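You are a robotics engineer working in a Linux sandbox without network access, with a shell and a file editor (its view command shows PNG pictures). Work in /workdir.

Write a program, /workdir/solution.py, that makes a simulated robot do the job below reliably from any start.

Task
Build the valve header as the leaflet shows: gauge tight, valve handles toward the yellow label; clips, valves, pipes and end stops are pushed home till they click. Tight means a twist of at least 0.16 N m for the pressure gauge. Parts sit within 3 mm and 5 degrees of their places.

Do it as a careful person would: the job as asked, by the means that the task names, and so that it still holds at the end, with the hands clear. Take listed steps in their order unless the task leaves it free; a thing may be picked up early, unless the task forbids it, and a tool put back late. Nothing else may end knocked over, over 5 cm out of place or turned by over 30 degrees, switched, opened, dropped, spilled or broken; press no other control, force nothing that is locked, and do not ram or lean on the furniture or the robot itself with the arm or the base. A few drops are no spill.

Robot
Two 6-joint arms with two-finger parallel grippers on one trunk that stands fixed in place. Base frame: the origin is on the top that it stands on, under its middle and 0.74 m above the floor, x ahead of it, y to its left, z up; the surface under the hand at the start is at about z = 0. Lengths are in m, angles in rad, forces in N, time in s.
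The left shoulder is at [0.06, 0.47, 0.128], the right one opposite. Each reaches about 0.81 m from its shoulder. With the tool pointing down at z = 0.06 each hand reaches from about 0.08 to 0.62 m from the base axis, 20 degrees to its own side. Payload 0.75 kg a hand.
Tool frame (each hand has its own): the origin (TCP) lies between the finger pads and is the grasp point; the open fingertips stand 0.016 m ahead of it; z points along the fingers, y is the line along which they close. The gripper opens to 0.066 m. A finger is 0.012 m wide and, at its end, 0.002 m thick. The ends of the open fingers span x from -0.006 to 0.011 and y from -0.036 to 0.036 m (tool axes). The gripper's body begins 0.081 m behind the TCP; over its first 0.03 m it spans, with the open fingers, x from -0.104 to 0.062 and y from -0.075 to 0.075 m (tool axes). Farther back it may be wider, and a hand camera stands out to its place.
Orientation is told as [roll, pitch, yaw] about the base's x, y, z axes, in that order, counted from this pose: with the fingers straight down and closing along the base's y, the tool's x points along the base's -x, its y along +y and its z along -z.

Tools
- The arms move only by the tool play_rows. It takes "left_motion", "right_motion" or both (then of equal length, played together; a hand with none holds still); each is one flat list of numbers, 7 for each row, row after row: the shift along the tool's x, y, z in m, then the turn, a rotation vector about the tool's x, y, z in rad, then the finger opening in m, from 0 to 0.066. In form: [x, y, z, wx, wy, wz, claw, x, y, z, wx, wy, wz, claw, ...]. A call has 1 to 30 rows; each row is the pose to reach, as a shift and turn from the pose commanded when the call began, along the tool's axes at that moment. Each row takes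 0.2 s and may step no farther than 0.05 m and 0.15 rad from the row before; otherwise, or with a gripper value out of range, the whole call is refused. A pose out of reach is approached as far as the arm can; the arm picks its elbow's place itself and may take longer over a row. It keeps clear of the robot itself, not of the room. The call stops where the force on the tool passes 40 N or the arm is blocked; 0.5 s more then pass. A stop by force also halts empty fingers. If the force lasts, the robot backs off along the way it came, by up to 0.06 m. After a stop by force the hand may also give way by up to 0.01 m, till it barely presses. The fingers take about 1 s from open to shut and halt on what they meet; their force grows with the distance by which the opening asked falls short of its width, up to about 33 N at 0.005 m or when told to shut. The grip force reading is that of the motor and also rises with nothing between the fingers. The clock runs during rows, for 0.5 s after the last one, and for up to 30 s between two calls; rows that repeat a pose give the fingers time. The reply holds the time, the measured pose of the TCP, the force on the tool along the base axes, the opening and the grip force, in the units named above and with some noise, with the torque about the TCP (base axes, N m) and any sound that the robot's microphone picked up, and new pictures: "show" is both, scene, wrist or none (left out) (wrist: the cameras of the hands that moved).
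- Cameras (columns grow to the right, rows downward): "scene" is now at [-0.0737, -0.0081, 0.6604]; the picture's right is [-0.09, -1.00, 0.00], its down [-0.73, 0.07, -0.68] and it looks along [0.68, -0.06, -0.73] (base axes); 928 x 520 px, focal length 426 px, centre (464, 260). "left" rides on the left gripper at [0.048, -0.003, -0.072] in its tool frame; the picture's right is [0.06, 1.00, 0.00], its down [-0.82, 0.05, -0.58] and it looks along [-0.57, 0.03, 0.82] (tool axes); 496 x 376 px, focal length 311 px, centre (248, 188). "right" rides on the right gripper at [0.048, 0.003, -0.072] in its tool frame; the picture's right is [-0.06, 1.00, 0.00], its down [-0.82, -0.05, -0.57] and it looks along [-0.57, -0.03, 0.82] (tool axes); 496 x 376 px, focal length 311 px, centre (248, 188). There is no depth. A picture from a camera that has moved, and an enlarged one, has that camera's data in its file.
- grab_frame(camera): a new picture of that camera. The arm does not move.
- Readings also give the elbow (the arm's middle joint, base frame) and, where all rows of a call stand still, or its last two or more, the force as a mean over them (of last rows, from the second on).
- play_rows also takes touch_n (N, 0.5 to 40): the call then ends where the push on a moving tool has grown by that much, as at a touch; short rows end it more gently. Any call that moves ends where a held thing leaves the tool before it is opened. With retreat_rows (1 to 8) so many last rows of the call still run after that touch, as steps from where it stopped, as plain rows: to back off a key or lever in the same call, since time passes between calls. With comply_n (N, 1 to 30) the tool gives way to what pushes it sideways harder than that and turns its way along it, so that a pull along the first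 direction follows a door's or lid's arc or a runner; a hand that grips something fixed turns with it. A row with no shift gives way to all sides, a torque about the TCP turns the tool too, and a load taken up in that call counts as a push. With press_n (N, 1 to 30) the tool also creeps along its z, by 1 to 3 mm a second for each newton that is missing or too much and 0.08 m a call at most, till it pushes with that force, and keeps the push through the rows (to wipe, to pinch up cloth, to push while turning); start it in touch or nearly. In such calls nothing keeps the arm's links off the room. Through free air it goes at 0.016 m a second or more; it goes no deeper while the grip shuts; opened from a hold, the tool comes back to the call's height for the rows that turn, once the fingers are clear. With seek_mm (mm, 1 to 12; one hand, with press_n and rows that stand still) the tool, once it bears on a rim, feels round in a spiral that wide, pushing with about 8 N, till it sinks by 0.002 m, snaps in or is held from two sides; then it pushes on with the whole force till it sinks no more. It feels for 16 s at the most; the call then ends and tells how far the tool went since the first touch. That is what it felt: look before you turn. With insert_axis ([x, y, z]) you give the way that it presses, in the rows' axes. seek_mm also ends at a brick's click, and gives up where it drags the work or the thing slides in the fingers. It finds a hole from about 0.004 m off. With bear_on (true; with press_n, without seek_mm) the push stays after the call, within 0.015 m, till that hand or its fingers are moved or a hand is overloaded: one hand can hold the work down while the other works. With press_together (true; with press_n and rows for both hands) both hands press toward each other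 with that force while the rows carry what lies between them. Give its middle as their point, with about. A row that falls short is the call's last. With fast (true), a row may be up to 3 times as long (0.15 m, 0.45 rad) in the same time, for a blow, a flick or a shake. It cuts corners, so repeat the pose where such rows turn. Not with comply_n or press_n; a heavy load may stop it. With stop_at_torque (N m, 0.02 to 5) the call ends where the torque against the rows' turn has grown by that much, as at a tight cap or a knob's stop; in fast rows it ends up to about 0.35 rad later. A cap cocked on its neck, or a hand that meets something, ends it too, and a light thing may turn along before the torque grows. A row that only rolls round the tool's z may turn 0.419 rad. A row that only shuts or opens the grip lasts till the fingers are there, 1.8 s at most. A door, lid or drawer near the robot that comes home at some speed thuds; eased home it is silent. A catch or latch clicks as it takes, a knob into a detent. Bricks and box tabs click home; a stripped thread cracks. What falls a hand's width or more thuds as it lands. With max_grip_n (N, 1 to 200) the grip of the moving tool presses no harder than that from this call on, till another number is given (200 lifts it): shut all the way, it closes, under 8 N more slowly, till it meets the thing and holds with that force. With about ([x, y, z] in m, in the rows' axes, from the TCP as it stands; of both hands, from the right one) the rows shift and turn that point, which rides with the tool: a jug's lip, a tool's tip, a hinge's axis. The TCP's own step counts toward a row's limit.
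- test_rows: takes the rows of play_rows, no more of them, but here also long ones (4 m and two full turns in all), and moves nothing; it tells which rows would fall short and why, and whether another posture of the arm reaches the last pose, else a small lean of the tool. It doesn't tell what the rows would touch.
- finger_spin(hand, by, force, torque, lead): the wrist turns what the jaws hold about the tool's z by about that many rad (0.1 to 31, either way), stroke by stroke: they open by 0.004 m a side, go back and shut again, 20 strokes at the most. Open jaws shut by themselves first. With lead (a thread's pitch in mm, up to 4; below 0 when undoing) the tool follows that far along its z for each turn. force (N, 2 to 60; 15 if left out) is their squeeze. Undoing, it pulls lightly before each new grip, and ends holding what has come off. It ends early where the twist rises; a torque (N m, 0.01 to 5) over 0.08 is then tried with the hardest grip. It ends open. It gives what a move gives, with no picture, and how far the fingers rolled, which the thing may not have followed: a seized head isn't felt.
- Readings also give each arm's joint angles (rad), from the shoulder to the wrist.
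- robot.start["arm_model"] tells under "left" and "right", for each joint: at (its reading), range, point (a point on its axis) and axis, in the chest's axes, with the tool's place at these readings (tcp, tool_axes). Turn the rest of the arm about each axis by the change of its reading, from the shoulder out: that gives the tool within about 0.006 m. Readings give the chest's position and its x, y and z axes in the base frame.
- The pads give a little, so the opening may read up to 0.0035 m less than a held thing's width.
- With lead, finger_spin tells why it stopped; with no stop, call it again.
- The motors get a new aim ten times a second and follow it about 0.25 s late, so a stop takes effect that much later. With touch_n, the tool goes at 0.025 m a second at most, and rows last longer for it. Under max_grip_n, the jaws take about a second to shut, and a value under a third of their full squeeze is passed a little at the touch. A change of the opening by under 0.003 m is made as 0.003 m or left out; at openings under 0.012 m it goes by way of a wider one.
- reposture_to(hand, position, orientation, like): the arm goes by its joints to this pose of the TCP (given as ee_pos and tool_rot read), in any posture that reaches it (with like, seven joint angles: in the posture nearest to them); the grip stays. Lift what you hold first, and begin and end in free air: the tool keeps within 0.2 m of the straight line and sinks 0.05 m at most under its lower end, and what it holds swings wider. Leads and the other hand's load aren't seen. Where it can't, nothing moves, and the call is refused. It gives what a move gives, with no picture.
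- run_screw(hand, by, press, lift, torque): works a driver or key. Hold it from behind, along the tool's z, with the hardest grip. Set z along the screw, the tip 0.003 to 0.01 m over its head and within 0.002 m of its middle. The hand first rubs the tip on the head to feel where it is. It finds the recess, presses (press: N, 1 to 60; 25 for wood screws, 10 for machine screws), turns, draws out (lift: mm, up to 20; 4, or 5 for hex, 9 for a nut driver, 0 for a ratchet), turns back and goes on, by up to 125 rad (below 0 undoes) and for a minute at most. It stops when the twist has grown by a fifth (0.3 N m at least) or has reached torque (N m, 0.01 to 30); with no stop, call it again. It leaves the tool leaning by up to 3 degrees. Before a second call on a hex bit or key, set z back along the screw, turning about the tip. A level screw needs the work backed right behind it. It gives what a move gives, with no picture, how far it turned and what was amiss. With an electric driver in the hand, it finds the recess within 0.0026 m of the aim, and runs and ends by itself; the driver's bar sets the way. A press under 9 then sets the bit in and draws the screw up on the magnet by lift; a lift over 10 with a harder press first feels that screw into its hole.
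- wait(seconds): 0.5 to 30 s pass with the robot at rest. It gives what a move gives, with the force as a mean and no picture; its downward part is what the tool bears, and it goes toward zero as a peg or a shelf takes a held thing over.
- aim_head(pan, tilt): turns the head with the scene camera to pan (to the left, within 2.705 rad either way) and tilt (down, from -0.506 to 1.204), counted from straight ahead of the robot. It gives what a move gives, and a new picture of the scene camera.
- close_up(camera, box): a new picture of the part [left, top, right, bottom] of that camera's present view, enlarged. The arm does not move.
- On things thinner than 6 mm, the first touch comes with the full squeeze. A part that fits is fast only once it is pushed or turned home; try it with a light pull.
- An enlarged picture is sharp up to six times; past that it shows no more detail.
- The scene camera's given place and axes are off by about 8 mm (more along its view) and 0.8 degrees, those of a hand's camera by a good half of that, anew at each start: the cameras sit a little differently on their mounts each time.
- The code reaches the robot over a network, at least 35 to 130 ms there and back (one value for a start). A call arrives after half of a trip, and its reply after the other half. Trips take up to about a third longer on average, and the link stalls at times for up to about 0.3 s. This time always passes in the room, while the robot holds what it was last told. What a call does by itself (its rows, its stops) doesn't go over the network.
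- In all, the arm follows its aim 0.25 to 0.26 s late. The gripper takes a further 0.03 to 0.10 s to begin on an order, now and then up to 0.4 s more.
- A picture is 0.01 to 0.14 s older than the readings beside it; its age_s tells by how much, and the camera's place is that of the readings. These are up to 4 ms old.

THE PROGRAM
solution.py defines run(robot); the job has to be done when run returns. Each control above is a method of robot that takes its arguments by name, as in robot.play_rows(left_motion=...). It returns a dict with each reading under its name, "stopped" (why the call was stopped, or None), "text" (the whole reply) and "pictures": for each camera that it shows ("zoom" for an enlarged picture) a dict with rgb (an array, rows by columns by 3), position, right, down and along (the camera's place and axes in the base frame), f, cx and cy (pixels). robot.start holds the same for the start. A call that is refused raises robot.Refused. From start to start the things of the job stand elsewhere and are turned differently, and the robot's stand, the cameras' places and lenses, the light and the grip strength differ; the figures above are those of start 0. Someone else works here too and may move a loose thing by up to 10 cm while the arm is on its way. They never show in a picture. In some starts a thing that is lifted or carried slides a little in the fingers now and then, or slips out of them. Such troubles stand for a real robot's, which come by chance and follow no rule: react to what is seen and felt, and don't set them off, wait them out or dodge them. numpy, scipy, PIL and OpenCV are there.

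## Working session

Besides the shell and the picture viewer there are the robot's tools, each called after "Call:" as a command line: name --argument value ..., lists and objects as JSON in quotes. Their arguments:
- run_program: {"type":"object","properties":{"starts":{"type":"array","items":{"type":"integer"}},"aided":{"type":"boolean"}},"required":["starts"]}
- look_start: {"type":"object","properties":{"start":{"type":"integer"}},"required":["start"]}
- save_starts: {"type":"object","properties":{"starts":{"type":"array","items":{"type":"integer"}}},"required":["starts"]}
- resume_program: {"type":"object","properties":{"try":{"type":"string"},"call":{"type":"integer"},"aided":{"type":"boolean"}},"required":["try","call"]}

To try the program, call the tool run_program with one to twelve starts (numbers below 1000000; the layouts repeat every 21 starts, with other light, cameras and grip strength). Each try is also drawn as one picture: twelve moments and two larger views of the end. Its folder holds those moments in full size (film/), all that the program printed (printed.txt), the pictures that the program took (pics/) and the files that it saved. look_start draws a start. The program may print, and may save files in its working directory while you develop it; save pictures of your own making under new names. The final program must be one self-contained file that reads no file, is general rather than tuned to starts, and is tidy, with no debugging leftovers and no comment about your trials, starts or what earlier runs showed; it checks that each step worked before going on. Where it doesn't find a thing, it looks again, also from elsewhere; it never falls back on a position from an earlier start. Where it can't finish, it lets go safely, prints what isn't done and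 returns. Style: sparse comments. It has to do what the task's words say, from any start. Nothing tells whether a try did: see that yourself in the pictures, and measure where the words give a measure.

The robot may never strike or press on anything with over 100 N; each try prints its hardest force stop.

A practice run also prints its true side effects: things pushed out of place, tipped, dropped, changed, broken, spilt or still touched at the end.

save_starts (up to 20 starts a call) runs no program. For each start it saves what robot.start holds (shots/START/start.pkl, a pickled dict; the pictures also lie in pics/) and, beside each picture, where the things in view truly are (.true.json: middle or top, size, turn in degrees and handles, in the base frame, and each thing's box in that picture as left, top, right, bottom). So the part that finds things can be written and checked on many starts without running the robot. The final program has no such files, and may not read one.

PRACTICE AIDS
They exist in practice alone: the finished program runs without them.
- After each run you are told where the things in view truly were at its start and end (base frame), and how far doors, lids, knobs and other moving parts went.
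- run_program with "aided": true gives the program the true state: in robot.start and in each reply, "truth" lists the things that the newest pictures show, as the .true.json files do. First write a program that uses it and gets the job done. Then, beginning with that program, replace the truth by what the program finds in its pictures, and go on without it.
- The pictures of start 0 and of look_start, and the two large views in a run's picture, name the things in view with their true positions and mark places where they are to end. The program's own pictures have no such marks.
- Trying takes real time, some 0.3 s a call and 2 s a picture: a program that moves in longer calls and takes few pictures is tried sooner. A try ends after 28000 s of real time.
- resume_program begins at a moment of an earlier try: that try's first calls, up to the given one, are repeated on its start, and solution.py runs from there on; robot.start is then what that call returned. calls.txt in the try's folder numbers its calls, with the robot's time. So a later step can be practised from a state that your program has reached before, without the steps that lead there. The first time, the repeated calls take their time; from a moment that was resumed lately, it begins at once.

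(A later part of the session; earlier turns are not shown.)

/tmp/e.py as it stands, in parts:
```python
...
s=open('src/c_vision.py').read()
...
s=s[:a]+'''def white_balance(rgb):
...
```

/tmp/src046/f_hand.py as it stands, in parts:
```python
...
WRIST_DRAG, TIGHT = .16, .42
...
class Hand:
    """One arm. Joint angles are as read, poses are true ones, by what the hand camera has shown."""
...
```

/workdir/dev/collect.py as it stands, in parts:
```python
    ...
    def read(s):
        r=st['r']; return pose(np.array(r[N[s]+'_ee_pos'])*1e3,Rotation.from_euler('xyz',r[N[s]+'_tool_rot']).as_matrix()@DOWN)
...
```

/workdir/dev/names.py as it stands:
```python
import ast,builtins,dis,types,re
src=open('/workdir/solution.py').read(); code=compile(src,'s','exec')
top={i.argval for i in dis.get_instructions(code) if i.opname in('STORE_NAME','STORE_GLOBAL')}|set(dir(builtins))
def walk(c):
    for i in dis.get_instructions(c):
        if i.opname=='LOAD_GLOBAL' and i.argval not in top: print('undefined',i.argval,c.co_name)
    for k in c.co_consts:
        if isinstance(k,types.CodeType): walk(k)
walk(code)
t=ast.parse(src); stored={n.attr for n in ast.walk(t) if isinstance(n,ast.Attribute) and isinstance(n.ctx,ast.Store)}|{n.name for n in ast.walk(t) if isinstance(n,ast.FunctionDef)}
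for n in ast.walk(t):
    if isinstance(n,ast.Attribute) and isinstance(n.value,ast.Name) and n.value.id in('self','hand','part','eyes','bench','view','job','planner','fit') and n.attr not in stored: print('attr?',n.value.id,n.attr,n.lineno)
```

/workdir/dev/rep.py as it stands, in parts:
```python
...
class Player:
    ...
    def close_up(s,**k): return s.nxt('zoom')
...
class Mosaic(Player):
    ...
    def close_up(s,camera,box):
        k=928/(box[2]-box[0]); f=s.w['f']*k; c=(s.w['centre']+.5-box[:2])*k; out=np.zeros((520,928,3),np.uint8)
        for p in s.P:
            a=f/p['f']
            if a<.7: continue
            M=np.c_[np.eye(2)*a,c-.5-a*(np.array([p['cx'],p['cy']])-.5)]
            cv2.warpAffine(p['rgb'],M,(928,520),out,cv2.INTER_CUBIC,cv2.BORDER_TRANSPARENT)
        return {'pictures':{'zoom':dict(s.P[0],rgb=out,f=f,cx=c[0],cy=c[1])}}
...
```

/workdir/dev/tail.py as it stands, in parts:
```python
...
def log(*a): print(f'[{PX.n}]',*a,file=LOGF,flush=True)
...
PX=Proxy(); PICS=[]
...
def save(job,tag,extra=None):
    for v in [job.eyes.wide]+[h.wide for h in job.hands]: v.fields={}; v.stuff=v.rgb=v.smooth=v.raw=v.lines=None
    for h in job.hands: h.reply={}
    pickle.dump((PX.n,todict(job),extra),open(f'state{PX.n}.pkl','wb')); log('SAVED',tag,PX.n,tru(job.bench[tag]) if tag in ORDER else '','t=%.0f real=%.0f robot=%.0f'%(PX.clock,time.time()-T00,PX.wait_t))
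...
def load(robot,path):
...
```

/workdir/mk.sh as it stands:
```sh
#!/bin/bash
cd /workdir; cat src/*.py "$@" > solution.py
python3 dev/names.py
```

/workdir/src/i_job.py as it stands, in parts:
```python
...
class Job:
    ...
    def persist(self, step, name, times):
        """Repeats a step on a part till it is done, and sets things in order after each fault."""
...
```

```bash
cd /workdir && dev/F 053; grep -n "twist" runs/053_start65/log.txt; grep -n "twist" runs/053_start88/log.txt; sed -n 1,276p src/f_hand.py
```

```text
== 053_start1060 [760] END t=1417 real=1783 robot=1382
[35] PRINT header: the header is not to be seen
[104] PRINT header: the grip on the header missed
[426]    ! play_rows stopped in row 15 (right hand): the held thing left the tool; the commanded pose is now the measured one []
[426] PRINT white valve: stopped in row 15 (right hand): the held thing left the tool; the commanded pose is now the measured one
[441] PRINT white valve: the fingers do not get round the white valve
[454] PRINT white valve: the fingers do not get round the white valve
taps: he1 fc2 sc3 ga2 bv2 wv9 rv1 rp1 wp1 bp1 rs1 ws2 bs1 
== 053_start1061 [18] END t=15 real=35 robot=18
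taps: 
== 053_start65 [662] END t=1184 real=1588 robot=1224
[33] PRINT header: the header is not to be seen
[405] PRINT red valve: the red valve does not lie as thought
taps: he2 fc2 sc2 ga2 bv2 wv1 rv1 rp1 wp1 bp1 rs1 ws1 bs2 
== 053_start69 [657] END t=1149 real=1487 robot=1179
[51] PRINT header: the header does not lie as thought
taps: he1 fc1 sc2 ga3 bv1 wv1 rv1 rp2 wp3 bp2 rs1 ws1 bs1 
== 053_start70 [684] END t=1204 real=1583 robot=1233
[479] NOTE feel red pipe False 4
[601] NOTE feel red stop False 4
taps: he1 fc2 sc1 ga1 bv1 wv1 rv1 rp4! rp1 wp1 bp1 rs4! rs1 ws1 bs1 
== 053_start71 [692] END t=1219 real=1629 robot=1245
[166] PRINT gauge: the fingers do not get round the gauge
taps: he1 fc1 sc1 ga3 bv1 wv1 rv1 rp1 wp1 bp1 rs1 ws1 bs1 
== 053_start72 [699] END t=1202 real=1542 robot=1191
[462] NOTE feel red valve False 9
[490] PRINT red pipe: the red pipe does not lie as thought
taps: he2 fc1 sc1 ga4 bv1 wv1 rv9! rv2 rp1 wp1 bp1 rs1 ws1 bs2 
== 053_start88 [833] END t=1523 real=2150 robot=1776
[347] NOTE feel blue valve False 9
[685] NOTE feel blue stop False 4
[698] NOTE feel blue stop False 4
[711] NOTE feel blue stop False 4
[730] NOTE feel blue stop False 4
[743] NOTE feel blue stop False 4
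[759] NOTE feel blue stop False 4
[761] PRINT blue stop: it does not go in
taps: he1 fc3 sc3 ga7 bv1 bv9! bv1 wv3 rv1 rp1 wp2 bp1 rs2 ws1 bs4! bs4! bs4! bs4! bs4! bs4! bs2 bs1 bs2 
191:[209]     twist -0.03 q5 2.34 -> -0.79 z 121.3
196:[221]     twist -0.02 q5 2.35 -> -0.78 z 121.5
201:[233]     twist -0.02 q5 2.36 -> -0.77 z 122.1
206:[245]     twist -0.00 q5 2.37 -> -0.76 z 121.9
211:[257]     twist -0.00 q5 2.37 -> -0.76 z 121.5
216:[269]     twist 0.12 q5 2.38 -> -0.75 z 121.3
221:[283]     twist 0.43 q5 2.39 -> 2.08 z 122.3
207:[226]     twist 0.02 q5 2.34 -> -0.79 z 120.0
212:[238]     twist -0.05 q5 2.36 -> -0.78 z 119.0
217:[250]     twist -0.02 q5 2.37 -> -0.76 z 118.5
222:[262]     twist -0.03 q5 2.38 -> -0.76 z 119.1
227:[274]     twist -0.06 q5 2.39 -> -0.75 z 118.5
232:[287]     twist 0.26 q5 2.39 -> -0.74 z 117.9
237:[294]     twist 0.65 q5 2.40 -> 2.30 z 117.7


# ---------------------------------------------------------------- one arm

SAG = np.array([0, 45, 23, 90, 60, 0]) * 1e-3
PLAY = np.array([5, 7, 7, 2.5, 2.6, 8]) * 1e-3
RUB = np.array([0, .26, .25, 0, 0, 0])
STIFFNESS = np.array([150, 195, 215, 50, 70, 15]) * 1e3
HEAVY = 3.
WRIST_DRAG, TIGHT = .16, .42
MIDDLE = np.array([425., 0, 14])


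class Trouble(Exception):
    """A step went wrong and has to be looked at anew."""


def park_pose(side):
    return pose([350, -540 * side, 270], DOWN)


class Hand:
    """One arm. Joint angles are as read, poses are true ones, by what the hand camera has shown."""

    def __init__(self, robot, side):
        self.robot, self.side = robot, side
        self.name = 'left' if side == LEFT else 'right'
        self.take(robot.start)
        self.aim, self.opening = self.read, OPEN
        self.lens, self.gain = lens(side), 1.
        self.trim = np.zeros((2, 6))
        self.held, self.grip, self.span, self.firm, self.load = None, None, 0., False, 0.
        self.heard, self.astray, self.strength = '', False, 558.
        # joint offsets, the bench's shift and turn, and what is left at the tool
        self.error = np.zeros(16)
        self.doubt = np.diag(np.r_[[2 * DEG] * 6, 8, 8, 5, .5 * DEG, [1] * 3, [.35 * DEG] * 3] ** 2)
        self.seen_at = self.q

    def take(self, reply):
        get = lambda key: np.array(reply[f'{self.name}_{key}'], float)
        self.read = pose(get('ee_pos') * 1e3, Rotation.from_euler('xyz', get('tool_rot')).as_matrix() @ DOWN)
        self.q = inverse(self.side, self.read)[0]
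        self.width, self.force, self.torque = float(get('width')) * 1e3, get('force'), get('torque')
        self.reply = reply

    def frames(self, error):
        return shifted(turn(error[9] * Z, MIDDLE), error[6:9]), pose(error[10:13], rot(error[13:]))

    def pose(self, q=None, error=None):
        error = self.error if error is None else error
        world, tool = self.frames(error)
        return world @ forward(self.side, (self.q if q is None else q) + error[:6]) @ tool

    def solve(self, T):
        """Joint angles for tool poses, and the room that is left to the limits (below 0 is out of reach)."""
        world, tool = self.frames(self.error)
        q, short = inverse(self.side, inv(world) @ T @ inv(tool))
        q = q - self.error[:6]
        q[..., 3::2] = (q[..., 3::2] + PI) % (2 * PI) - PI
        return q, np.minimum(q - LOW, HIGH - q).min(-1) - short / 100

    def points(self, q, opening):
        return apply(self.frames(self.error)[0], arm_points(self.side, q + self.error[:6], opening))

    def shape(self, T=None):
        T = self.pose() if T is None else T
        _, wrist, elbow = links(self.side, self.q + self.error[:6])
        arm = [rod(32, -20, norm(b - a), BLACK, a, unit(b - a)) for a, b in ((wrist, elbow), (elbow, shoulder(self.side)))]
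        return (finger_shape(self.width) + GRIPPER).at(T) + Shape(arm)

    def strain(self, q):
        """The mean lever with which the arm and a heavy load weigh on the shoulder."""
        T, wrist, _ = links(self.side, q + self.error[:6])
        return (stretch(self.side, T[..., :3, 3]) + 2 * stretch(self.side, wrist)) / 3

    def slope(self, q):
        T = self.pose(q)
        return np.array([np.r_[gap(T, self.pose(q, self.error + e))] for e in 1e-5 * np.eye(16)]).T * 1e5

    def leeway(self):
        """How far the tool may be from where it is thought to be, after the way since the last look."""
        fade = np.exp(-norm(self.q - self.seen_at) / 1.5)
        self.seen_at = self.q
        self.error[10:] *= fade
        keep = np.r_[np.ones(10), np.full(6, fade)]
        self.doubt = self.doubt * np.outer(keep, keep) + np.diag((1 - keep ** 2) * np.r_[np.zeros(10), [1] * 3, [.35 * DEG] * 3] ** 2)
        H = self.slope(self.q)
        return np.linalg.cholesky(H @ self.doubt @ H.T + np.diag([.5] * 3 + [.2 * DEG] * 3) ** 2)

    def correct(self, T, cov):
        for _ in range(2):
            H = self.slope(self.q)
            K = self.doubt @ H.T @ np.linalg.inv(H @ self.doubt @ H.T + cov)
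            if _ == 0:
                before = self.error
            self.error = before + K @ (np.r_[gap(self.pose(), T)] + H @ (self.error - before))
        self.doubt = self.doubt - K @ H @ self.doubt

    def command(self, q, way, force):
        """What to ask of the soft joints so that they come to q, going this way and exerting this force."""
        T = forward(self.side, q[:, None] + 1e-4 * np.eye(7, 6, -1))
        tip, body = T[..., :3, 3], T[..., 2, 3] - 100 * T[..., 2, 2]
        lever = (body[:, :1] - body[:, 1:]) * 10
        torque = np.einsum('nji,ni->nj', (tip[:, 1:] - tip[:, :1]) * 1e4, np.broadcast_to(force + self.load * Z, (len(q), 3)))
        trim = self.trim.mean(0) + way * (self.trim[1] - self.trim[0]) / 2
        twist = torque / STIFFNESS - SAG * lever
        return q + twist + way * (PLAY + RUB * np.abs(twist)) + trim

    def send(self, aims, opening=None, **options):
        """Plays commanded poses; tells why the robot stopped, if it did."""
        self.opening = self.opening if opening is None else float(np.clip(opening, 0, OPEN))
        rows, last = [], self.aim
        for T in aims:
            v, w = gap(last, T)
            n = int(max(norm(v) / 48, norm(w) / .145)) + 1
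            rows += [blend(last, T, i / n) for i in range(1, n)] + [T]
            last = T
        for i in range(0, len(rows), 30):
            steps = [inv(self.aim) @ T for T in rows[i:i + 30]]
            motion = [float(v) for D in steps for v in (*D[:3, 3] / 1e3, *rotvec(D), self.opening / 1e3)]
            reply = self.robot.play_rows(**{self.name + '_motion': motion}, **options)
            self.take(reply)
            self.heard += str(reply.get('heard', ''))
            self.aim = rows[i:i + 30][-1]
            why = reply['stopped'] or next((key for key in reply if 'out of reach' in key), None)
            if why:
                if 'left the tool' in why:
                    self.lose()
                self.aim, self.astray = self.pushing(0), True
                return why

    def follow(self, path, opening=None, learn=True, **options):
        """Goes along joint angles and leaves the joints at rest in the middle of their friction."""
        path = np.array(path)
        steps = np.diff(np.vstack([self.q, path]), axis=0)
        way = np.zeros_like(steps)
        for i, step in enumerate(steps):
            way[i] = np.where(np.abs(step) > 2e-4, np.sign(step), way[i - 1])
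        moved = np.abs(path - self.q).max(0) > 4e-4
        way *= moved
        self.trim *= np.exp(-np.abs(steps).sum(0).max() / 2)
        rows = np.vstack([path, path[-1], path[-1]]), np.vstack([way, way[-1], 0 * way[-1]])
        why = self.send(forward(self.side, self.command(*rows, np.zeros(3))), opening, **options)
        if why:
            raise Trouble(why)
        if learn:
            miss = np.clip(path[-1] - self.q, -.012, .012) * moved
            self.trim += miss * np.where(way[-1] == np.array([[-1], [1]]), .6, .3)

    def straight(self, T, step):
        """Joint angles along the straight line to a pose, or None."""
        start = self.pose()
        v, w = gap(start, T)
        n = int(max(norm(v) / step, norm(w) * 250 / step)) + 1
        q, room = self.solve(np.array([blend(start, T, i / n) for i in range(n + 1)]))
        if room.min() > min(room[0], 0) - .05 and np.abs(np.diff(q, axis=0)).max() < 1:
            return q[1:]

    def can_slide(self, T):
        return self.straight(T, 10) is not None

    def slide(self, T, step, **options):
        path = self.straight(T, step)
        if path is None:
            raise Trouble('out of reach')
        self.follow(path, **options)

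    def reach(self, T, step, within=1.5):
        """Slides to a pose, and once more if the joints came to rest beside it; tells how far off they are."""
        for _ in range(2):
            self.slide(T, step)
            off = norm((T - self.pose())[:3, 3])
            if off < within:
                break
        return off

    def pushing(self, force):
        """The command with which the arm, where it stands, pushes straight down with a force."""
        lever = jacobian(self.side, self.q)[2]
        way = -np.sign(lever * force) * (np.abs(lever) > 30)
        return forward(self.side, self.command(self.q[None], way, -force * Z)[0])

    def bear(self, force):
        return self.send([self.pushing(force)] * 2)

    def tap(self, T, top, soft):
        """Goes up to a height, over a pose and slowly down; the last soft mm so as to push nothing aside."""
        here = self.pose()
        up = [shifted(here, (top - here[2, 3]) * s * Z) for s in (.5, 1)]
        down = [shifted(T, z * Z) for z in np.linspace(top - T[2, 3], soft, int((top - T[2, 3] - soft) / 1.5) + 2)]
        path = self.solve(np.array(up + down[:1] + down))[0]
        lever = jacobian(self.side, path[-1])[2]
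        give = lever / STIFFNESS / (lever @ (lever / STIFFNESS))
        self.follow(np.vstack([path, path[-1] - np.outer(np.arange(1.5, soft + 1, 1.5), give)]), learn=False)

    def wriggle(self, T, about):
        """Turns the tool to and fro about an upright line while it sways a little along y."""
        poses = [turn(3 * DEG * np.sin(3 * a) * Z, about) @ shifted(T, np.sin(a) * Y) for a in np.linspace(0, 2 * PI, 13)[1:]]
        self.follow(self.solve(np.array(poses))[0], learn=False)

    def twist(self, by):
        """Rolls the tool clockwise till it meets a firm twist; tells by how much the twist has grown."""
        felt = lambda: -self.torque @ self.read[:3, 2]
        self.send([self.aim @ turn(.1 * Z)])
        left = by - .1
        while left > .01:
            step = min(left, .03 if felt() > WRIST_DRAG + .1 else .6)
            self.send([self.aim @ turn(step * s * Z) for s in np.linspace(0, 1, int(step / .11) + 2)[1:]], stop_at_torque=.45)
            left -= step
            if felt() > WRIST_DRAG + TIGHT:
                break
        return felt() - WRIST_DRAG

    def raised(self, q, by):
        """Joint angles with the tool higher by so much, and nearer to the shoulder if need be."""
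        T = self.pose(q)
        for inward in (0, .3, .7, 1.2):
            up, room = self.solve(shifted(T, by * (Z + inward * unit((shoulder(self.side) - T[:3, 3]) * [1, 1, 0]))))
            if room > 0 and np.abs(up - q).max() < 1.2 and up[2] > (BENT if self.load > HEAVY else min(q[2] - .05, .8)):
                return up
        return q - np.array([0, by / 500, 0, 0, 0, 0])

    def rise(self, by):
        self.follow(np.linspace(self.q, self.raised(self.q, by), int(by / 5) + 2)[1:])

    def lift(self, height):
        """Goes up by so much; tells whether it got there."""
        T = shifted(self.pose(), height * Z)
        for _ in range(2):
            try:
                self.slide(T, 8) if self.can_slide(T) else self.rise(T[2, 3] - self.pose()[2, 3])
            except Trouble:
                return False
            if self.pose()[2, 3] > T[2, 3] - 5:
                return True

    def jaws(self, opening, **options):
        why = self.send([self.aim] * 2, opening, **options)
        if why:
            raise Trouble(why)

    def parked(self):
        return norm((self.pose() - park_pose(self.side))[:3, 3]) < 60

    def lose(self):
        if self.held is not None:
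            self.held.T = self.held.last = None
        self.held, self.load = None, 0.

    def rest_at(self, q):
        """Goes to joint angles that lie in free air, which also makes sure of the commanded pose."""
        self.trim[:] = 0
        q = self.command(q[None], 0, 0)[0]
        self.aim, self.astray = forward(self.side, q), False
        turns = Rotation.from_matrix(self.aim[:3, :3] @ DOWN).as_euler('xyz')
        self.take(self.robot.reposture_to(hand=self.name, position=list(self.aim[:3, 3] / 1e3), orientation=list(turns),
                                          like=list(np.insert(q, 2, 0))))

    def view(self, around=None, radius=0):
        """A picture by the hand camera, enlarged on a ball if one is given."""
        if around is None:
            picture = self.robot.grab_frame(camera=self.name)['pictures'][self.name]
        else:
            picture = enlarge(self.robot, self.name, self.pose() @ self.lens, self.wide, around, radius, 3)
        view = View(picture, self.gain)
        self.q = inverse(self.side, view.told @ inv(lens(self.side)))[0]
        view.T = self.pose() @ self.lens
        return view


def enlarge(robot, camera, T, wide, around, radius, most):
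    L = apply(inv(T), around)
    centre = wide.centre + wide.f * L[:2] / L[2]
    half = wide.size / 2 * np.clip(2 * radius * wide.f / L[2] / wide.size[1], 1 / most, 1)
    centre = np.clip(centre, half, wide.size - half)
    return robot.close_up(camera=camera, box=[int(round(v)) for v in np.r_[centre - half, centre + half]])['pictures']['zoom']
```

```bash
cd /workdir && sed -n 150,232p runs/053_start65/log.txt | cut -c1-220; sed -n 255,290p runs/053_start65/calls.txt | cut -c1-200; grep -h "twist" runs/04[67]*/log.txt runs/053*/log.txt | awk '$3>0.08' | head -80
```

```text
[157]    ! play_rows  ['heard: snap']
[157]     bear 16.655172413793103 [ 0.1 -0.2 -1. ][-0.1 -0.  -0.1] F [-2.5 -1.6 22. ] snap
[158]     bear 0 [ 0.1 -0.2  0.2][0.1 0.1 0.1] F [5.  3.3 1.6] snap
[159]     jaws 58.199999999999996 -> 57.8 0.1
[160]     slide [ 0.  -0.1  1.4][ 0.2 -0.  -0.1] F [ 0.8 -0.5 -1.5] load 0.0
[163] SAVED second clip 163 true[425. -75.  68.] 90.0 0 t=285 real=400 robot=294
[163] plan gauge left w 50.0 firm True cost 2.4 z [-3.  -4.8 -8.3] at [366.3 353.8  26.4] False 0s
[165]   locate left 0.26 n202 [ 3.8 -0.1 -1.8][-0.6 -0.3 -0.3]
[166]   spot gauge [ 2.6  2.6 -3.6][ 96.2 151.1  -2. ]
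[167]     slide [-0.8 -0.7  0.4][ 0.1  0.  -0.2] F [-2.2 -0.1  0. ] load 0.0
[168]   locate left 0.19 n112 [ 0.1 -0.1 -1. ][-0.1  0.1  0.1]
[169]   spot gauge [ 1.3 -1.6 -0.2][-0.7  0.4  2.4]
[170]     slide [0.4 0.9 1.4][-0.2  0.  -0.3] F [1.2 1.4 2.8] load 0.0
[171]     jaws 0 -> 48.8 32.6
[172]     slide [-0.3 -0.1  0.3][ 0.1 -0.   0.2] F [-1.9 -0.1 -1.3] load 0.7
[173]   grip 0.45 w48.8 [ 0.4  0.2 -1. ][-0.1 -0.   0.1] true[354. 359.  47.] 148.0 90
[173]  put True [436.  128.9  76. ] z [ 8.3 -0.1 -5.6] 0s
[175]   grip 0.45 w48.8 [-0.   1.6 -0.1][-0.9  0.   1.7] true[425. 137. 132.] 89.0 1
[176]   locate left 0.38 n137 [ 0.1  1.  -0.6][-0.   0.3  0.1]
[177]     slide [-1.3 -0.  -1.2][ 0.1  0.2 -0. ] F [-0.5 -0.4 -3.1] load 0.7
[179]   held 0.44 off [-3.5  0.2 -1.6] tilt [0.4 0.2] yaw -0.5 dgrip [ 0. -0. -0.][ 0.4 -0.   0.3] true[423. 136. 121.] 90.0 1
[180]     slide [0.6 1.  0.4][0.1 0.  0.1] F [-2.   2.7 -4. ] load 0.7
[182]   held 0.44 off [ 3.6  2.3 -1.1] tilt [ 0.1 -0.2] yaw -0.2 dgrip [-0. -0.  0.][ 0.1 -0.   0. ] true[428. 137. 123.] 90.0 1
[183]     slide [-0.9  0.9 -1.8][ 0.1  0.2 -0. ] F [-0.8 -0.1 -3.4] load 0.7
[185]   held 0.43 off [-0.1 -0.7 -2.1] tilt [0.3 1.8] yaw -0.4 dgrip [ 0.1 -1.4 -0. ][ 1.1  0.  -1.4] true[425. 136. 122.] 90.0 1
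[186]     tap [0. 0.] -> [ 0.9 -0.7  3.4] F [-0.6  1.1  1.8]
[187]     tap [-0.8  0.7] -> [-0.   0.2 -0.7] F [-0.3  1.7 -3.2]
[187] NOTE feel gauge True 2
[188]     slide [0.1 0.1 0.3][-0.1  0.1 -0. ] F [-1.7  3.3 -3.5] load 0.7
[189]     jaws 62.300000000000004 -> 61.7 0.0
[190]     slide [ 0.  -0.1  1.1][-0.2 -0.4 -0. ] F [ 0.2 -0.5 -1.2] load 0.0
[192] NOTE seated gauge True 0.40 0.38 [ 3.1 -0.3 -2. ][-0.3 -4.7 -1. ] true[426. 136. 111.] 91.0 0
[194]   locate left 0.28 n356 [-0.4  0.2 -0.4][-0.   0.1 -0. ]
[195]   spot gauge [-0.1  0.8 -1.4][-0.   0.1  0.7]
[196]     slide [-1.4  0.  -0.5][0.1 0.2 0.2] F [-1.   0.9 -0.8] load 0.0
[197]   locate left 0.24 n293 [ 0.  -0.1 -0.5][-0.1  0.   0. ]
[198]   spot gauge [-0.7  0.7 -1.4][-0.   0.3 -0.1]
[199]     slide [ 0.9 -0.8 -1.9][-0.1 -0.1 -0.3] F [ 8.5 -8.   1.1] load 0.0
[200]     slide [-0.  -0.2 -0.4][-0.1 -0.1 -0.3] F [ 5.8 -5.   0.6] load 0.0
[201]     jaws 0 -> 21.3 33.3
[202]     bear 2 [-0.1  0.1 -0.1][0.1 0.1 0. ] F [-5.6  5.2  2.4] 
[209]     twist -0.03 q5 2.34 -> -0.79 z 121.3
[210]     bear 0 [-0.1 -0.   0.1][ 0.   0.  -0.2] F [-3.6  3.3  0. ] 
[211]     jaws 66.0 -> 66.0 0.0
[213]     jaws 0 -> 21.3 33.1
[214]     bear 2 [-0.  -0.  -0.1][-0.  0. -0.] F [-5.6  4.3  2.6] 
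[221]     twist -0.02 q5 2.35 -> -0.78 z 121.5
[222]     bear 0 [-0.2 -0.   0.1][-0. -0. -0.] F [-7.8  6.9 -1.6] 
[223]     jaws 66.0 -> 65.5 0.1
[225]     jaws 0 -> 21.0 32.9
[226]     bear 2 [0. 0. 0.][0. 0. 0.] F [-5.6  4.6  2.9] 
[233]     twist -0.02 q5 2.36 -> -0.77 z 122.1
[234]     bear 0 [-0.   0.   0.1][-0.   0.1 -0.1] F [-5.3  4.   0.1] 
[235]     jaws 66.0 -> 65.8 0.0
[237]     jaws 0 -> 21.3 33.1
[238]     bear 2 [0. 0. 0.][0. 0. 0.] F [-3.8  2.4  1.2] 
[245]     twist -0.00 q5 2.37 -> -0.76 z 121.9
[246]     bear 0 [0.  0.  0.1][ 0. -0.  0.] F [-4.3  3.6 -0.9] 
[247]     jaws 66.0 -> 65.8 0.2
[249]     jaws 0 -> 21.3 33.2
[250]     bear 2 [ 0.   0.1 -0.1][ 0.  0. -0.] F [-1.7  1.4  3.2] 
[257]     twist -0.00 q5 2.37 -> -0.76 z 121.5
[258]     bear 0 [0. 0. 0.][0. 0. 0.] F [-5.7  3.3 -0.6] 
[259]     jaws 66.0 -> 65.8 0.0
[261]     jaws 0 -> 21.0 33.2
[262]     bear 2 [0. 0. 0.][0. 0. 0.] F [-1.4  0.5  3. ] 
[269]     twist 0.12 q5 2.38 -> -0.75 z 121.3
[270]     bear 0 [0. 0. 0.][0. 0. 0.] F [-0.4  0.6  0.4] 
[271]     jaws 66.0 -> 65.8 0.0
[273]     jaws 0 -> 21.0 33.0
[274]     bear 2 [0.  0.1 0. ][0.1 0.  0. ] F [-2.7  1.8  3.3] 
[283]     twist 0.43 q5 2.39 -> 2.08 z 122.3
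[284]     bear 0 [-0.1 -0.1  0.2][0.  0.1 0. ] F [-9.1  7.4 -8.6] 
[285]     jaws 66.0 -> 65.8 0.0
[286]     slide [0.2 1.3 1.1][0.1 0.1 0.2] F [ 4.2 -2.2  1. ] load 0.0
[289] SAVED gauge 289 true[424. 138. 107.] 76.0 0 t=481 real=655 robot=542
[289] plan blue valve right w 24.0 firm False cost 14.7 z [ 2.3  3.4 -9.1] at [ 391.  -215.3   25.8] False 6s
[291]   locate right 0.35 n86 [ 2.2 -0.4  0.8][-0.  -0.2  0.3]
[292]   spot blue valve [ 0.9 -0.3 -1.5][ 0.4  0.8 -0.4]
[292]   ends blue valve 0.52 0.40 lead 0.23 [-7.9 -6.1 -0. ]
[293]     slide [ 0.1 -0.9  0.3][-0.2 -0.3  0.1] F [-2.4 -2.2 -2.8] load 0.0
[294]   locate right 0.25 n25 [ 0.   0.2 -0.5][-0.1 -0.   0.1]
[295]   spot blue valve [-0.  -0.1  0.2][-0.1 -0.   0.1]
255 431.3 s play_rows
256 433.1 s play_rows
257 433.9 s play_rows
258 434.9 s play_rows
259 436.5 s play_rows
260 441.4 s play_rows
261 443.0 s play_rows
262 444.0 s play_rows
263 444.8 s play_rows
264 446.5 s play_rows
265 448.3 s play_rows
266 450.1 s play_rows
267 451.9 s play_rows
268 453.6 s play_rows
269 454.4 s play_rows
270 455.4 s play_rows
271 457.0 s play_rows
272 461.9 s play_rows
273 463.5 s play_rows
274 464.5 s play_rows
275 465.2 s play_rows
276 466.0 s play_rows
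277 466.8 s play_rows
278 467.6 s play_rows
279 468.4 s play_rows
280 469.1 s play_rows
281 469.9 s play_rows
282 470.7 s play_rows
283 471.6 s play_rows
284 472.5 s play_rows
285 474.1 s play_rows
286 476.3 s play_rows
287 480.9 s play_rows
288 480.9 s close_up
289 481.1 s close_up
290 494.3 s play_rows
[252]     twist 0.34 q5 2.33 -> -0.79 z 120.7
[259]     twist 0.72 q5 2.35 -> 2.25 z 120.3
[307]     twist 0.26 q5 2.49 -> -0.63 z 116.1
[314]     twist 0.64 q5 2.51 -> 2.41 z 116.7
[340]     twist 0.26 q5 2.32 -> -0.81 z 117.5
[347]     twist 0.71 q5 2.32 -> 2.23 z 116.7
[297]     twist 0.29 q5 2.45 -> -0.67 z 113.9
[304]     twist 0.49 q5 2.47 -> 2.36 z 111.6
[306]     twist 0.27 q5 2.37 -> -0.75 z 120.5
[313]     twist 0.75 q5 2.39 -> 2.29 z 120.8
[245]     twist 0.23 q5 2.38 -> -0.75 z 118.7
[252]     twist 0.77 q5 2.39 -> 2.30 z 119.0
[349]     twist 0.26 q5 2.38 -> -0.74 z 120.9
[356]     twist 0.81 q5 2.39 -> 2.30 z 120.8
[269]     twist 0.12 q5 2.38 -> -0.75 z 121.3
[283]     twist 0.43 q5 2.39 -> 2.08 z 122.3
[268]     twist 0.31 q5 2.51 -> -0.62 z 105.7
[275]     twist 0.67 q5 2.52 -> 2.42 z 104.0
[256]     twist 0.30 q5 2.33 -> -0.80 z 118.8
[263]     twist 0.76 q5 2.34 -> 2.25 z 119.2
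[281]     twist 0.30 q5 2.40 -> -0.72 z 121.0
[288]     twist 0.66 q5 2.42 -> 2.32 z 121.5
[263]     twist 0.27 q5 2.26 -> -0.86 z 119.3
[270]     twist 0.83 q5 2.28 -> 2.18 z 119.2
[287]     twist 0.26 q5 2.39 -> -0.74 z 117.9
[294]     twist 0.65 q5 2.40 -> 2.30 z 117.7
```

```bash
cd /workdir && cat dev/x.py | head -30; ls runs/053_start65/state*; grep -n "gauge" runs/053_start88/log.txt | cut -c1-200 | head -30; sed -n 1,264p src/h_eyes.py
```

```text
def main(robot):
    job=Job(robot)
    for hand in job.hands: hand.rest_at(inverse(hand.side, park_pose(hand.side))[0])
    for tilt in (.85,.72,.6,.5,1.):
        wide=View(robot.aim_head(pan=0,tilt=tilt)['pictures']['scene'])
        z=enlarge(robot,'scene',wide.T,wide,MIDDLE,120,6)['rgb']
        log(tilt,wide.raw.mean(),np.median(z.reshape(-1,3),0),(z.max(-1)>250).mean())
runs/053_start65/state132.pkl
runs/053_start65/state163.pkl
runs/053_start65/state289.pkl
runs/053_start65/state30.pkl
runs/053_start65/state344.pkl
runs/053_start65/state400.pkl
runs/053_start65/state445.pkl
runs/053_start65/state479.pkl
runs/053_start65/state511.pkl
runs/053_start65/state541.pkl
runs/053_start65/state593.pkl
runs/053_start65/state622.pkl
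runs/053_start65/state659.pkl
runs/053_start65/state84.pkl
8:[11]   inspect gauge 1 None (array([512.3, 209.5,  26.2]), array([-6.5,  7.6,  0. ]))
22:[19]   gauge (array([512.3, 209.5,  26.2]), array([-6.5,  7.6,  0. ]))
153:[163] plan gauge left w 50.0 firm True cost 9.6 z [ -0.1  -0.  -10. ] at [512.3 209.5  26.2] False 2s
155:[166]   spot gauge [ 3.4  0.3 -0.6][ 0.1 -1.3  2.1]
158:[169]   spot gauge [-0.3  0.2  0. ][ 0.1 -0.   0. ]
171:[181] plan gauge left w 50.0 firm True cost 2.2 z [ 2.8 -4.8 -8.3] at [520.7 479.4  12.6] False 0s
173:[184]   spot gauge [-1.8  0.1 -2.6][ 0.2 -0.  -0.5]
176:[187]   spot gauge [2.4 1.1 0. ][-0.1  0.   3.2]
194:[205] NOTE feel gauge True 7
198:[210] NOTE seated gauge True 0.38 0.36 [ 3.1 -0.3 -1.4][ 1.  -4.3 -1.4] true[425. 135. 111.] 90.0 0
200:[213]   spot gauge [-0.2  0.6 -2.8][-0.  -0.3 -0.6]
203:[216]   spot gauge [-0.5  0.3 -0.8][-0.   0.4  0.3]
241:[300] SAVED gauge 300 true[426. 135. 107.] 89.0 0 t=548 real=730 robot=607


# ---------------------------------------------------------------- looking

# how far a held part may have slid (mm), swung and rolled (degrees), and by how much better it then has to fit
SWAYS = [(2, .1, 0, 1), (2.5, 6, 0, 1.08), (5, 14, 0, 1.17), (8, 25, 0, 1.25)] + [(3, 4, a, 1.25) for a in (-10, 10, -22, 22)]


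class Eyes:
    """Keeps the bench and the hands' true poses up to date from pictures."""

    def __init__(self, robot, bench, hands):
        self.robot, self.bench, self.hands = robot, bench, hands
        self.gain, self.fix = 1., np.eye(4)

    def arms(self):
        return join([hand.shape() for hand in self.hands])

    def scene(self, around, radius):
        view = View(enlarge(self.robot, 'scene', self.wide.T, self.wide, around, radius, 6), self.gain)
        view.T = self.fix @ view.told
        return view

    def tiles(self, x=450., y=230.):
        return [self.scene(np.array([x, side * y, 20]), 165) for side in (1, -1)]

    def find_bench(self):
        """Finds the mount and what stands about, and by them how the scene camera sits."""
        bench, mount = self.bench, Part('mount', MOUNT, (0, 0, 16), (Z,))
        mount.stuffs = [WHITE]
        for pan, tilt in ((0, .85), (0, .8), (.08, .9), (-.08, .85)):
            picture = self.robot.aim_head(pan=pan, tilt=tilt)['pictures']['scene']
            self.wide, self.fix = View(picture), np.eye(4)
            self.gain = white_balance(self.scene(MIDDLE, 120).raw)
            self.wide, tiles = View(picture, self.gain), self.tiles()
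            score, T = Search(self.wide, Bench(), mount).find()
            if T is not None:
                T = pose([T[0, 3], T[1, 3], BOARD_TOP], frame(Z, T[:3, 0] * np.sign(T[0, 0])))
                fit = Fit([self.wide], BOARD + MOUNT, T, leeway(8, 1.5))
                fit = Fit(tiles, BOARD + MOUNT, fit.T, leeway(3, .3))
                if fit.score > .25:
                    break
        else:
            raise Trouble('the mount is not to be seen')
        bench.board = bench.mount = pose([*fit.T[:2, 3], BOARD_TOP], frame(Z, fit.T[:3, 0]))
        self.fix = bench.board @ inv(fit.T)
        for view in tiles + [self.wide]:
            view.T = self.fix @ view.told
        stands = [Fit([self.wide], LEAFLET, pose([x, y, 0]), leeway([12, 12, .5], [.1, .1, 3]), tries=200)
                  for x in (165, 195) for y in range(-120, 181, 25)]
        bench.clutter = [LEAFLET.at(max(stands, key=lambda f: f.score).T)]
        score, T = Search(self.wide, bench, Part('tray', TRAY, (0, 0, 13), (Z,))).find()
        if score > .25:
            bench.clutter.append(TRAY.at(T))
        for colour, x in HOLDER_X.items():
            bench[colour + ' pipe'].T = bench.board @ pose([x, 235, 0])
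        self.survey(tiles)

    def spot(self, view, part, hidden, T, enough):
        """Looks for a part in a hand's view, first where it is thought to be; None if it is not there."""
        known = part.centre(T)
        search = Search(view, self.bench, part, hidden, known)

        def likeliest(poses):
            found = [(score, search.explained(A), A) for score, A in (search.polish(A, 3) for A in poses)]
            return max(found, key=lambda f: f[0] + f[1] / 20 - .3 * (norm(part.centre(f[2]) - known) > 35))

        score, edges, T = likeliest(search.variants(T))
        better, A = search.find() if score < enough else (0, None)
        if A is not None:
            better, more, A = likeliest(search.variants(A)) if part.kind == 'header' else (better, search.explained(A), A)
            if better > score + .12 * (unlike(part, A, T) > 1) and more > edges:
                score, T = better, A
        return T if score > .25 or edges > 9 else None

    def ends(self, view, part, T, hidden):
        """The pose T as the twin nearest to the known one; a valve's ends are told by its collars and handle."""
        twins = [np.eye(4), LOOKALIKE[part.kind]] if part.kind in LOOKALIKE else part.twins
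        if part.T is None:
            part.lead = 0.
        else:
            T = max(T @ np.array(twins), key=lambda A: np.trace(A[:3, :3].T @ part.T[:3, :3]))
        if part.kind != 'valve':
            return T
        others = self.bench.shape(part).near(part.centre(T), 90) + hidden
        S = leeway([1, 1, .3], [1.5, 1.5, 2])
        fits = [Fit([view], part.shape, T @ A, S, others, part.middle, tries=150) for A in twins]
        lead = part.lead + fits[0].score - fits[1].score
        part.lead = abs(lead)
        return fits[lead < 0].T

    def note(self, part, T, eye):
        raised = part.foot(T) > RAISED or part.kind == 'pipe' and abs(T[2, 2]) > .9
        part.T = T if raised else self.bench.settled(part, T, part.centre(T) - eye)

    def survey(self, tiles=None):
        """Looks for all loose parts with the scene camera."""
        tiles, hidden = tiles or self.tiles(), self.arms()
        loose = [p for p in self.bench.parts if not p.home and all(hand.held is not p for hand in self.hands)]
        for part in loose:
            if part.T is not None and part.foot(part.T) < RAISED:
                view = min(tiles, key=lambda v: norm(v.project(part.centre()) - v.size / 2))
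                search = Search(view, self.bench, part, hidden)
                if search.visible(part.T) > .5 and search.polish(part.T)[0] < FOUND:
                    part.forget()
        for part in loose:
            if part.T is None:
                part.hints = [part.last] * (part.last is not None) + self.scan(tiles, part, hidden)
                self.inspect(part, part.hints)
        lost = [part for part in loose if part.T is None]
        corners = lost and self.tiles(290., 370.)
        for part in lost:
            hints = self.scan(corners, part, hidden)
            self.inspect(part, hints)
            part.hints += hints[:1]

    def scan(self, views, part, hidden):
        found = [f for view in views for f in Search(view, self.bench, part, hidden).candidates() if f[0] > .2]
        return [T for _, T in sorted(found, key=lambda f: -f[0])[:3]]

    def inspect(self, part, poses, hand=None):
        """Close looks at where a part may be, from the head or from a hand."""
        look, hidden = (hand.view, self.carried(hand)) if hand else (self.scene, self.arms())
        found = [(FOUND, None, None)]
        for T in poses:
            view = look(part.centre(T), part.radius + 25)
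            search = Search(view, self.bench, part, hidden, part.centre(T))
            score, T = surest([search.polish(T, 3), search.find()])
            if score > SURE or score > FOUND and all(norm(part.centre(T) - p) > 25 for p in part.missed):
                found.append((score, T, view))
            if score > SURE:
                break
        _, T, view = surest(found)
        if T is not None:
            self.note(part, self.ends(view, part, T, hidden), view.eye)

    def seated(self, part):
        """Whether the head sees a part sit straight where it was put; if not, it is taken as it lies, or as lost."""
        spot, arms = part.centre(), self.arms()
        view = self.scene(spot, part.radius + 30)
        around = self.bench.shape(part).near(spot, part.radius + 60)
        sight = Fit([view], around, np.eye(4), leeway(1.5, .1), arms + part.shape.at(part.T), spot, tries=250)
        view.T = inv(sight.T) @ view.T
        S = leeway([.4, 1.5, 2], [1, .5, .1]) if part.kind == 'header' else leeway([1, 1, 3], [7, 7, 5])
        fit = Fit([view], part.shape, part.T, S, arms + around, part.middle, tries=500)
        if fit.score < .22:
            return part.forget()
        if fit.T[2, 2] < np.cos((1.5 if part.kind == 'header' else 10) * DEG) or fit.T[2, 3] > part.T[2, 3] + 7:
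            part.T = fit.T
            return False
        if part.kind == 'header':
            part.T = shifted(part.T, np.clip(fit.T[1, 3] - part.T[1, 3], -2.5, 2.5) * Y)
        return True

    def leans(self):
        """Sees how the fitted valves, with all that is on them, lean in their play."""
        spot, arms = apply(self.bench['header'].T, [0, SPIGOT_Y['white'], 70]), self.arms()
        view = self.scene(spot, 85)
        around = self.bench.shape().near(spot, 110)
        sight = Fit([view], around.only(around.stuff != WOOD), np.eye(4), leeway([1.5, 1.5, 4], .6, view.T), arms, spot, tries=250)
        view.T = inv(sight.T) @ view.T
        for colour in COLOURS:
            stack = [p for p in self.bench.parts if p.home and p.colour == colour]
            fit = Fit([view], join([p.shape.at(p.T) for p in stack]), np.eye(4), leeway(.25, [1.5, 1.5, .1]),
                      arms + self.bench.shape(*stack).near(spot, 110), self.bench[colour + ' valve'].T[:3, 3], tries=250)
            for part in stack if fit.score > .25 else ():
                part.T = fit.T @ part.T

    def facing(self, hand, valve):
        """Sees from a hand which way a fitted valve faces."""
        self.locate(hand)
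        view, hidden = hand.view(valve.centre(), valve.radius), self.carried(hand) + self.bench.shape(valve).near(valve.centre(), 90)
        T = Fit([view], valve.shape, valve.T, leeway(1.2, [1, 1, .1]), hidden, tries=200).T
        valve.T = pose(valve.T[:3, 3], frame(Z, self.handle(view, valve, T, hidden)[:3, 0]))

    def carried(self, hand):
        shape = finger_shape(hand.width).at(hand.pose())
        return shape + (hand.held and hand.held.shape.at(hand.pose() @ inv(hand.grip)))

    def locate(self, hand, view=None, without=None):
        """Corrects the hand's pose by what its camera shows of the bench."""
        view = view or hand.view()
        T, S = hand.pose(), hand.leeway()
        view.T = T @ hand.lens
        world = self.bench.shape(hand.held, without).near(T[:3, 3], 450)
        rough = np.abs(S[:3]).max() > 4
        fits = [Fit([view], world, np.eye(4), S, self.carried(hand), T[:3, 3], tries=1200 if rough else 400) for _ in range(1 + 2 * rough)]
        fit = max(fits, key=lambda f: f.score)
        if fit.score > .2 and fit.count > 40:
            hand.correct(inv(fit.T) @ T, 4 * fit.cov + np.diag([.3] * 3 + [.1 * DEG] * 3) ** 2)
            view.T = hand.pose() @ hand.lens
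        return view

    def calibrate(self, hand, shots):
        """From pictures with joint angles and openings: how the camera sits on the hand, then the arm's errors."""
        hand.gain = white_balance(np.concatenate([picture['rgb'] for picture, _, _ in shots]))
        views = [View(picture, hand.gain) for picture, _, _ in shots]
        fingers = [finger_shape(width, False) for _, _, width in shots]
        for view in views:
            view.T = lens(hand.side)
        shifts = [Fit([view], shape, np.eye(4), leeway(5, .2)).T[:3, 3] for view, shape in zip(views, fingers)]
        T, S = pose(np.median(shifts, 0)), leeway(1.5, .3)
        for view, shape in zip(views, fingers):
            fit = Fit([view], shape, T, S, search=False)
            T, S = fit.T, np.linalg.cholesky(2 * fit.cov)
        hand.lens, hand.wide = inv(T) @ lens(hand.side), views[0]
        now = hand.q, hand.width
        for view, (_, hand.q, hand.width) in zip(views, shots):
            self.locate(hand, view)
        hand.q, hand.width = now

    def refit_grip(self, hand, views, sways=SWAYS):
        """Finds how the held part sits in the fingers; that it has turned there is believed only where it shows well."""
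        part, T = hand.held, hand.pose()
        others = hand.shape() + self.bench.shape(part).near(T[:3, 3], 120)
        pad, fits = apply(hand.grip, PAD), []
        rolls = hand.width < {'header': 20, 'valve': 27}.get(part.kind, 0)
        for shift, spin, roll, toll in sways:
            if roll and (not rolls or surest(fits)[1].score > .35):
                break
            S = leeway([shift, .6, shift], [4 if roll else 1.5, spin, 4 if roll else 1.5], T)
            fit = Fit(views, part.shape, T @ inv(hand.grip) @ turn(roll * DEG * Z, pad), S, others, pad)
            fits.append(((fit.explained + 12) / toll ** (3 if part.kind == 'clip' and hand.width > 40 else 1), fit))
            if fit.score > .5:
                break
        _, fit = surest(fits)
        if fit.score > .15:
            hand.grip = inv(fit.T) @ T
        return fit

    def handle(self, view, valve, T, hidden):
        """The valve's pose T, turned about its axis to where the handle shows."""
        shape, others = handle_shape(COLOURS[valve.colour]), hidden + valve.shape.only(valve.shape.c[:, 0] < 5).at(T)
        fits = [Fit([view], shape, T @ turn(a * DEG * Z), leeway(.2, [.1, .1, 2], T), others, 31 * Z, False) for a in range(-15, 16, 3)]
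        turns = np.array([gap(T, fit.T)[1] @ T[:3, 2] for fit in fits])
        merit = np.array([fit.score for fit in fits]) - .4 * turns ** 2
        return T @ turn(turns[merit.argmax()] * (merit.max() > .08) * Z)

    def check_grip(self, hand):
        part = hand.held
        return self.refit_grip(hand, [hand.view(part.centre(hand.pose() @ inv(hand.grip)), part.radius + 8)]).score

    def held_pose(self, hand, spot, reach):
        """The held part's pose against what lies within reach of a spot, seen from the hand and from the head."""
        part = hand.held
        target = self.bench.shape(part).near(spot, reach + 30)
        target = target.only(target.stuff != WOOD)
        near, far = hand.view(spot + 6 * Z, max(reach, 45)), self.scene(spot + 15 * Z, reach + 20)
        aim = Fit([near], target, np.eye(4), leeway(1.2, .3), self.carried(hand), spot, tries=250)
        off, cov = (aim.T, 2 * aim.cov) if aim.score > .2 else (np.eye(4), aim.S @ aim.S.T)
        arms = hand.other.shape() + hand.shape(inv(off) @ hand.pose())
        sight = Fit([far], target, np.eye(4), leeway(1.5, .1), arms + part.shape.at(hand.pose() @ inv(hand.grip)), spot, tries=250)
        far.T = off @ inv(sight.T) @ far.T
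        self.refit_grip(hand, [near] + [far] * (sight.score > .2))
        grip = self.refit_grip(hand, [near], [(1, .1, 0, 1)])
        if part.kind == 'valve':
            hand.grip = inv(self.handle(near, part, hand.pose() @ inv(hand.grip), grip.others)) @ hand.pose()
        T = hand.pose() @ inv(hand.grip)
        if sight.score > .2:
            cov = cov + moved_cov(grip.cov, spot - grip.about) * 2 + np.diag([.3] * 3 + [.3 * DEG] * 3) ** 2
            fit = Fit([far], part.shape, T, np.linalg.cholesky(cov), (arms + target).at(off), apply(inv(T), spot), tries=250)
            if fit.score > .2:
                T = fit.T
        return inv(off) @ T, grip.score
```

```bash
cd /workdir && cat > dev/x.py <<'E'
def main(robot):
    job,_=load(robot,'/workdir/runs/053_start65/state163.pkl')
    g=job.bench['gauge']
    snd=Hand.send
    def send(s,aims,*a,**k):
        r=snd(s,aims,*a,**k)
        if 'stop_at_torque' in k:
            felt=-s.torque@s.read[:3,2]
            if felt>WRIST_DRAG+.05 or s.q[5]<-.7:
                PX.close_up(camera='scene',box=[300,150,500,300])
                th=PX.truth; th=th['things'] if isinstance(th,dict) else th
                log('   tw q5 %.3f felt %.2f'%(s.q[5],felt),[t for t in th if 'gauge' in t['name']])
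        return r
    Hand.send=send
    job.persist(job.install,'gauge',20); save(job,'gauge')
E
./mk.sh dev/tail.py dev/x.py
```

```text
(no output)
```

Call:
resume_program --try "053_start65" --call 163 --aided true

```text
start 65: the program ran to its end; ended at 476 s after 128 calls; force stops 0; side effects: none; picture: runs/054_start65/film.png
truly, at the start (base frame, m): brass header middle [0.575, 0.041, 0.039], turned 90.0 degrees; saddle clip middle [0.496, -0.232, 0.024], turned 131.0 degrees; saddle clip middle [0.64, 0.295, 0.016], turned 89.0 degrees; pressure gauge middle [0.354, 0.359, 0.025], turned 148.0 degrees; red push-fit valve middle [0.527, -0.185, 0.045], turned 90.0 degrees; white push-fit valve middle [0.472, -0.169, 0.024], turned 178.0 degrees; blue push-fit valve middle [0.386, -0.212, 0.024], turned -52.0 degrees; red pipe length middle [0.52, 0.285, 0.057], turned 90.0 degrees; white pipe length middle [0.445, 0.285, 0.057], turned 90.0 degrees; blue pipe length middle [0.37, 0.285, 0.057], turned 90.0 degrees; red end stop middle [0.672, -0.035, 0.011], turned -67.0 degrees; white end stop middle [0.479, 0.416, 0.011], turned -64.0 degrees; blue end stop middle [0.391, -0.297, 0.025], turned 128.0 degrees; leaflet middle [0.186, 0.146, 0.133], turned 88.0 degrees; header mount middle [0.425, 0.05, 0.042], turned 90.0 degrees; valve header board middle [0.485, 0.05, 0.016], turned 90.0 degrees
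truly, at the end (base frame, m): brass header middle [0.425, 0.042, 0.066], turned 90.0 degrees; saddle clip middle [0.424, -0.074, 0.068], turned 90.0 degrees; saddle clip middle [0.425, 0.176, 0.068], turned 90.0 degrees; pressure gauge middle [0.426, 0.137, 0.107], turned 90.0 degrees; red push-fit valve middle [0.527, -0.185, 0.045], turned 90.0 degrees; white push-fit valve middle [0.472, -0.169, 0.024], turned 178.0 degrees; blue push-fit valve middle [0.386, -0.212, 0.024], turned -52.0 degrees; red pipe length middle [0.52, 0.285, 0.057], turned 90.0 degrees; white pipe length middle [0.445, 0.285, 0.057], turned 90.0 degrees; blue pipe length middle [0.37, 0.285, 0.057], turned 90.0 degrees; red end stop middle [0.672, -0.035, 0.011], turned -67.0 degrees; white end stop middle [0.479, 0.416, 0.011], turned -64.0 degrees; blue end stop middle [0.391, -0.297, 0.025], turned 128.0 degrees; scrap tray middle [0.3, 0.495, 0.013], turned 90.0 degrees
```

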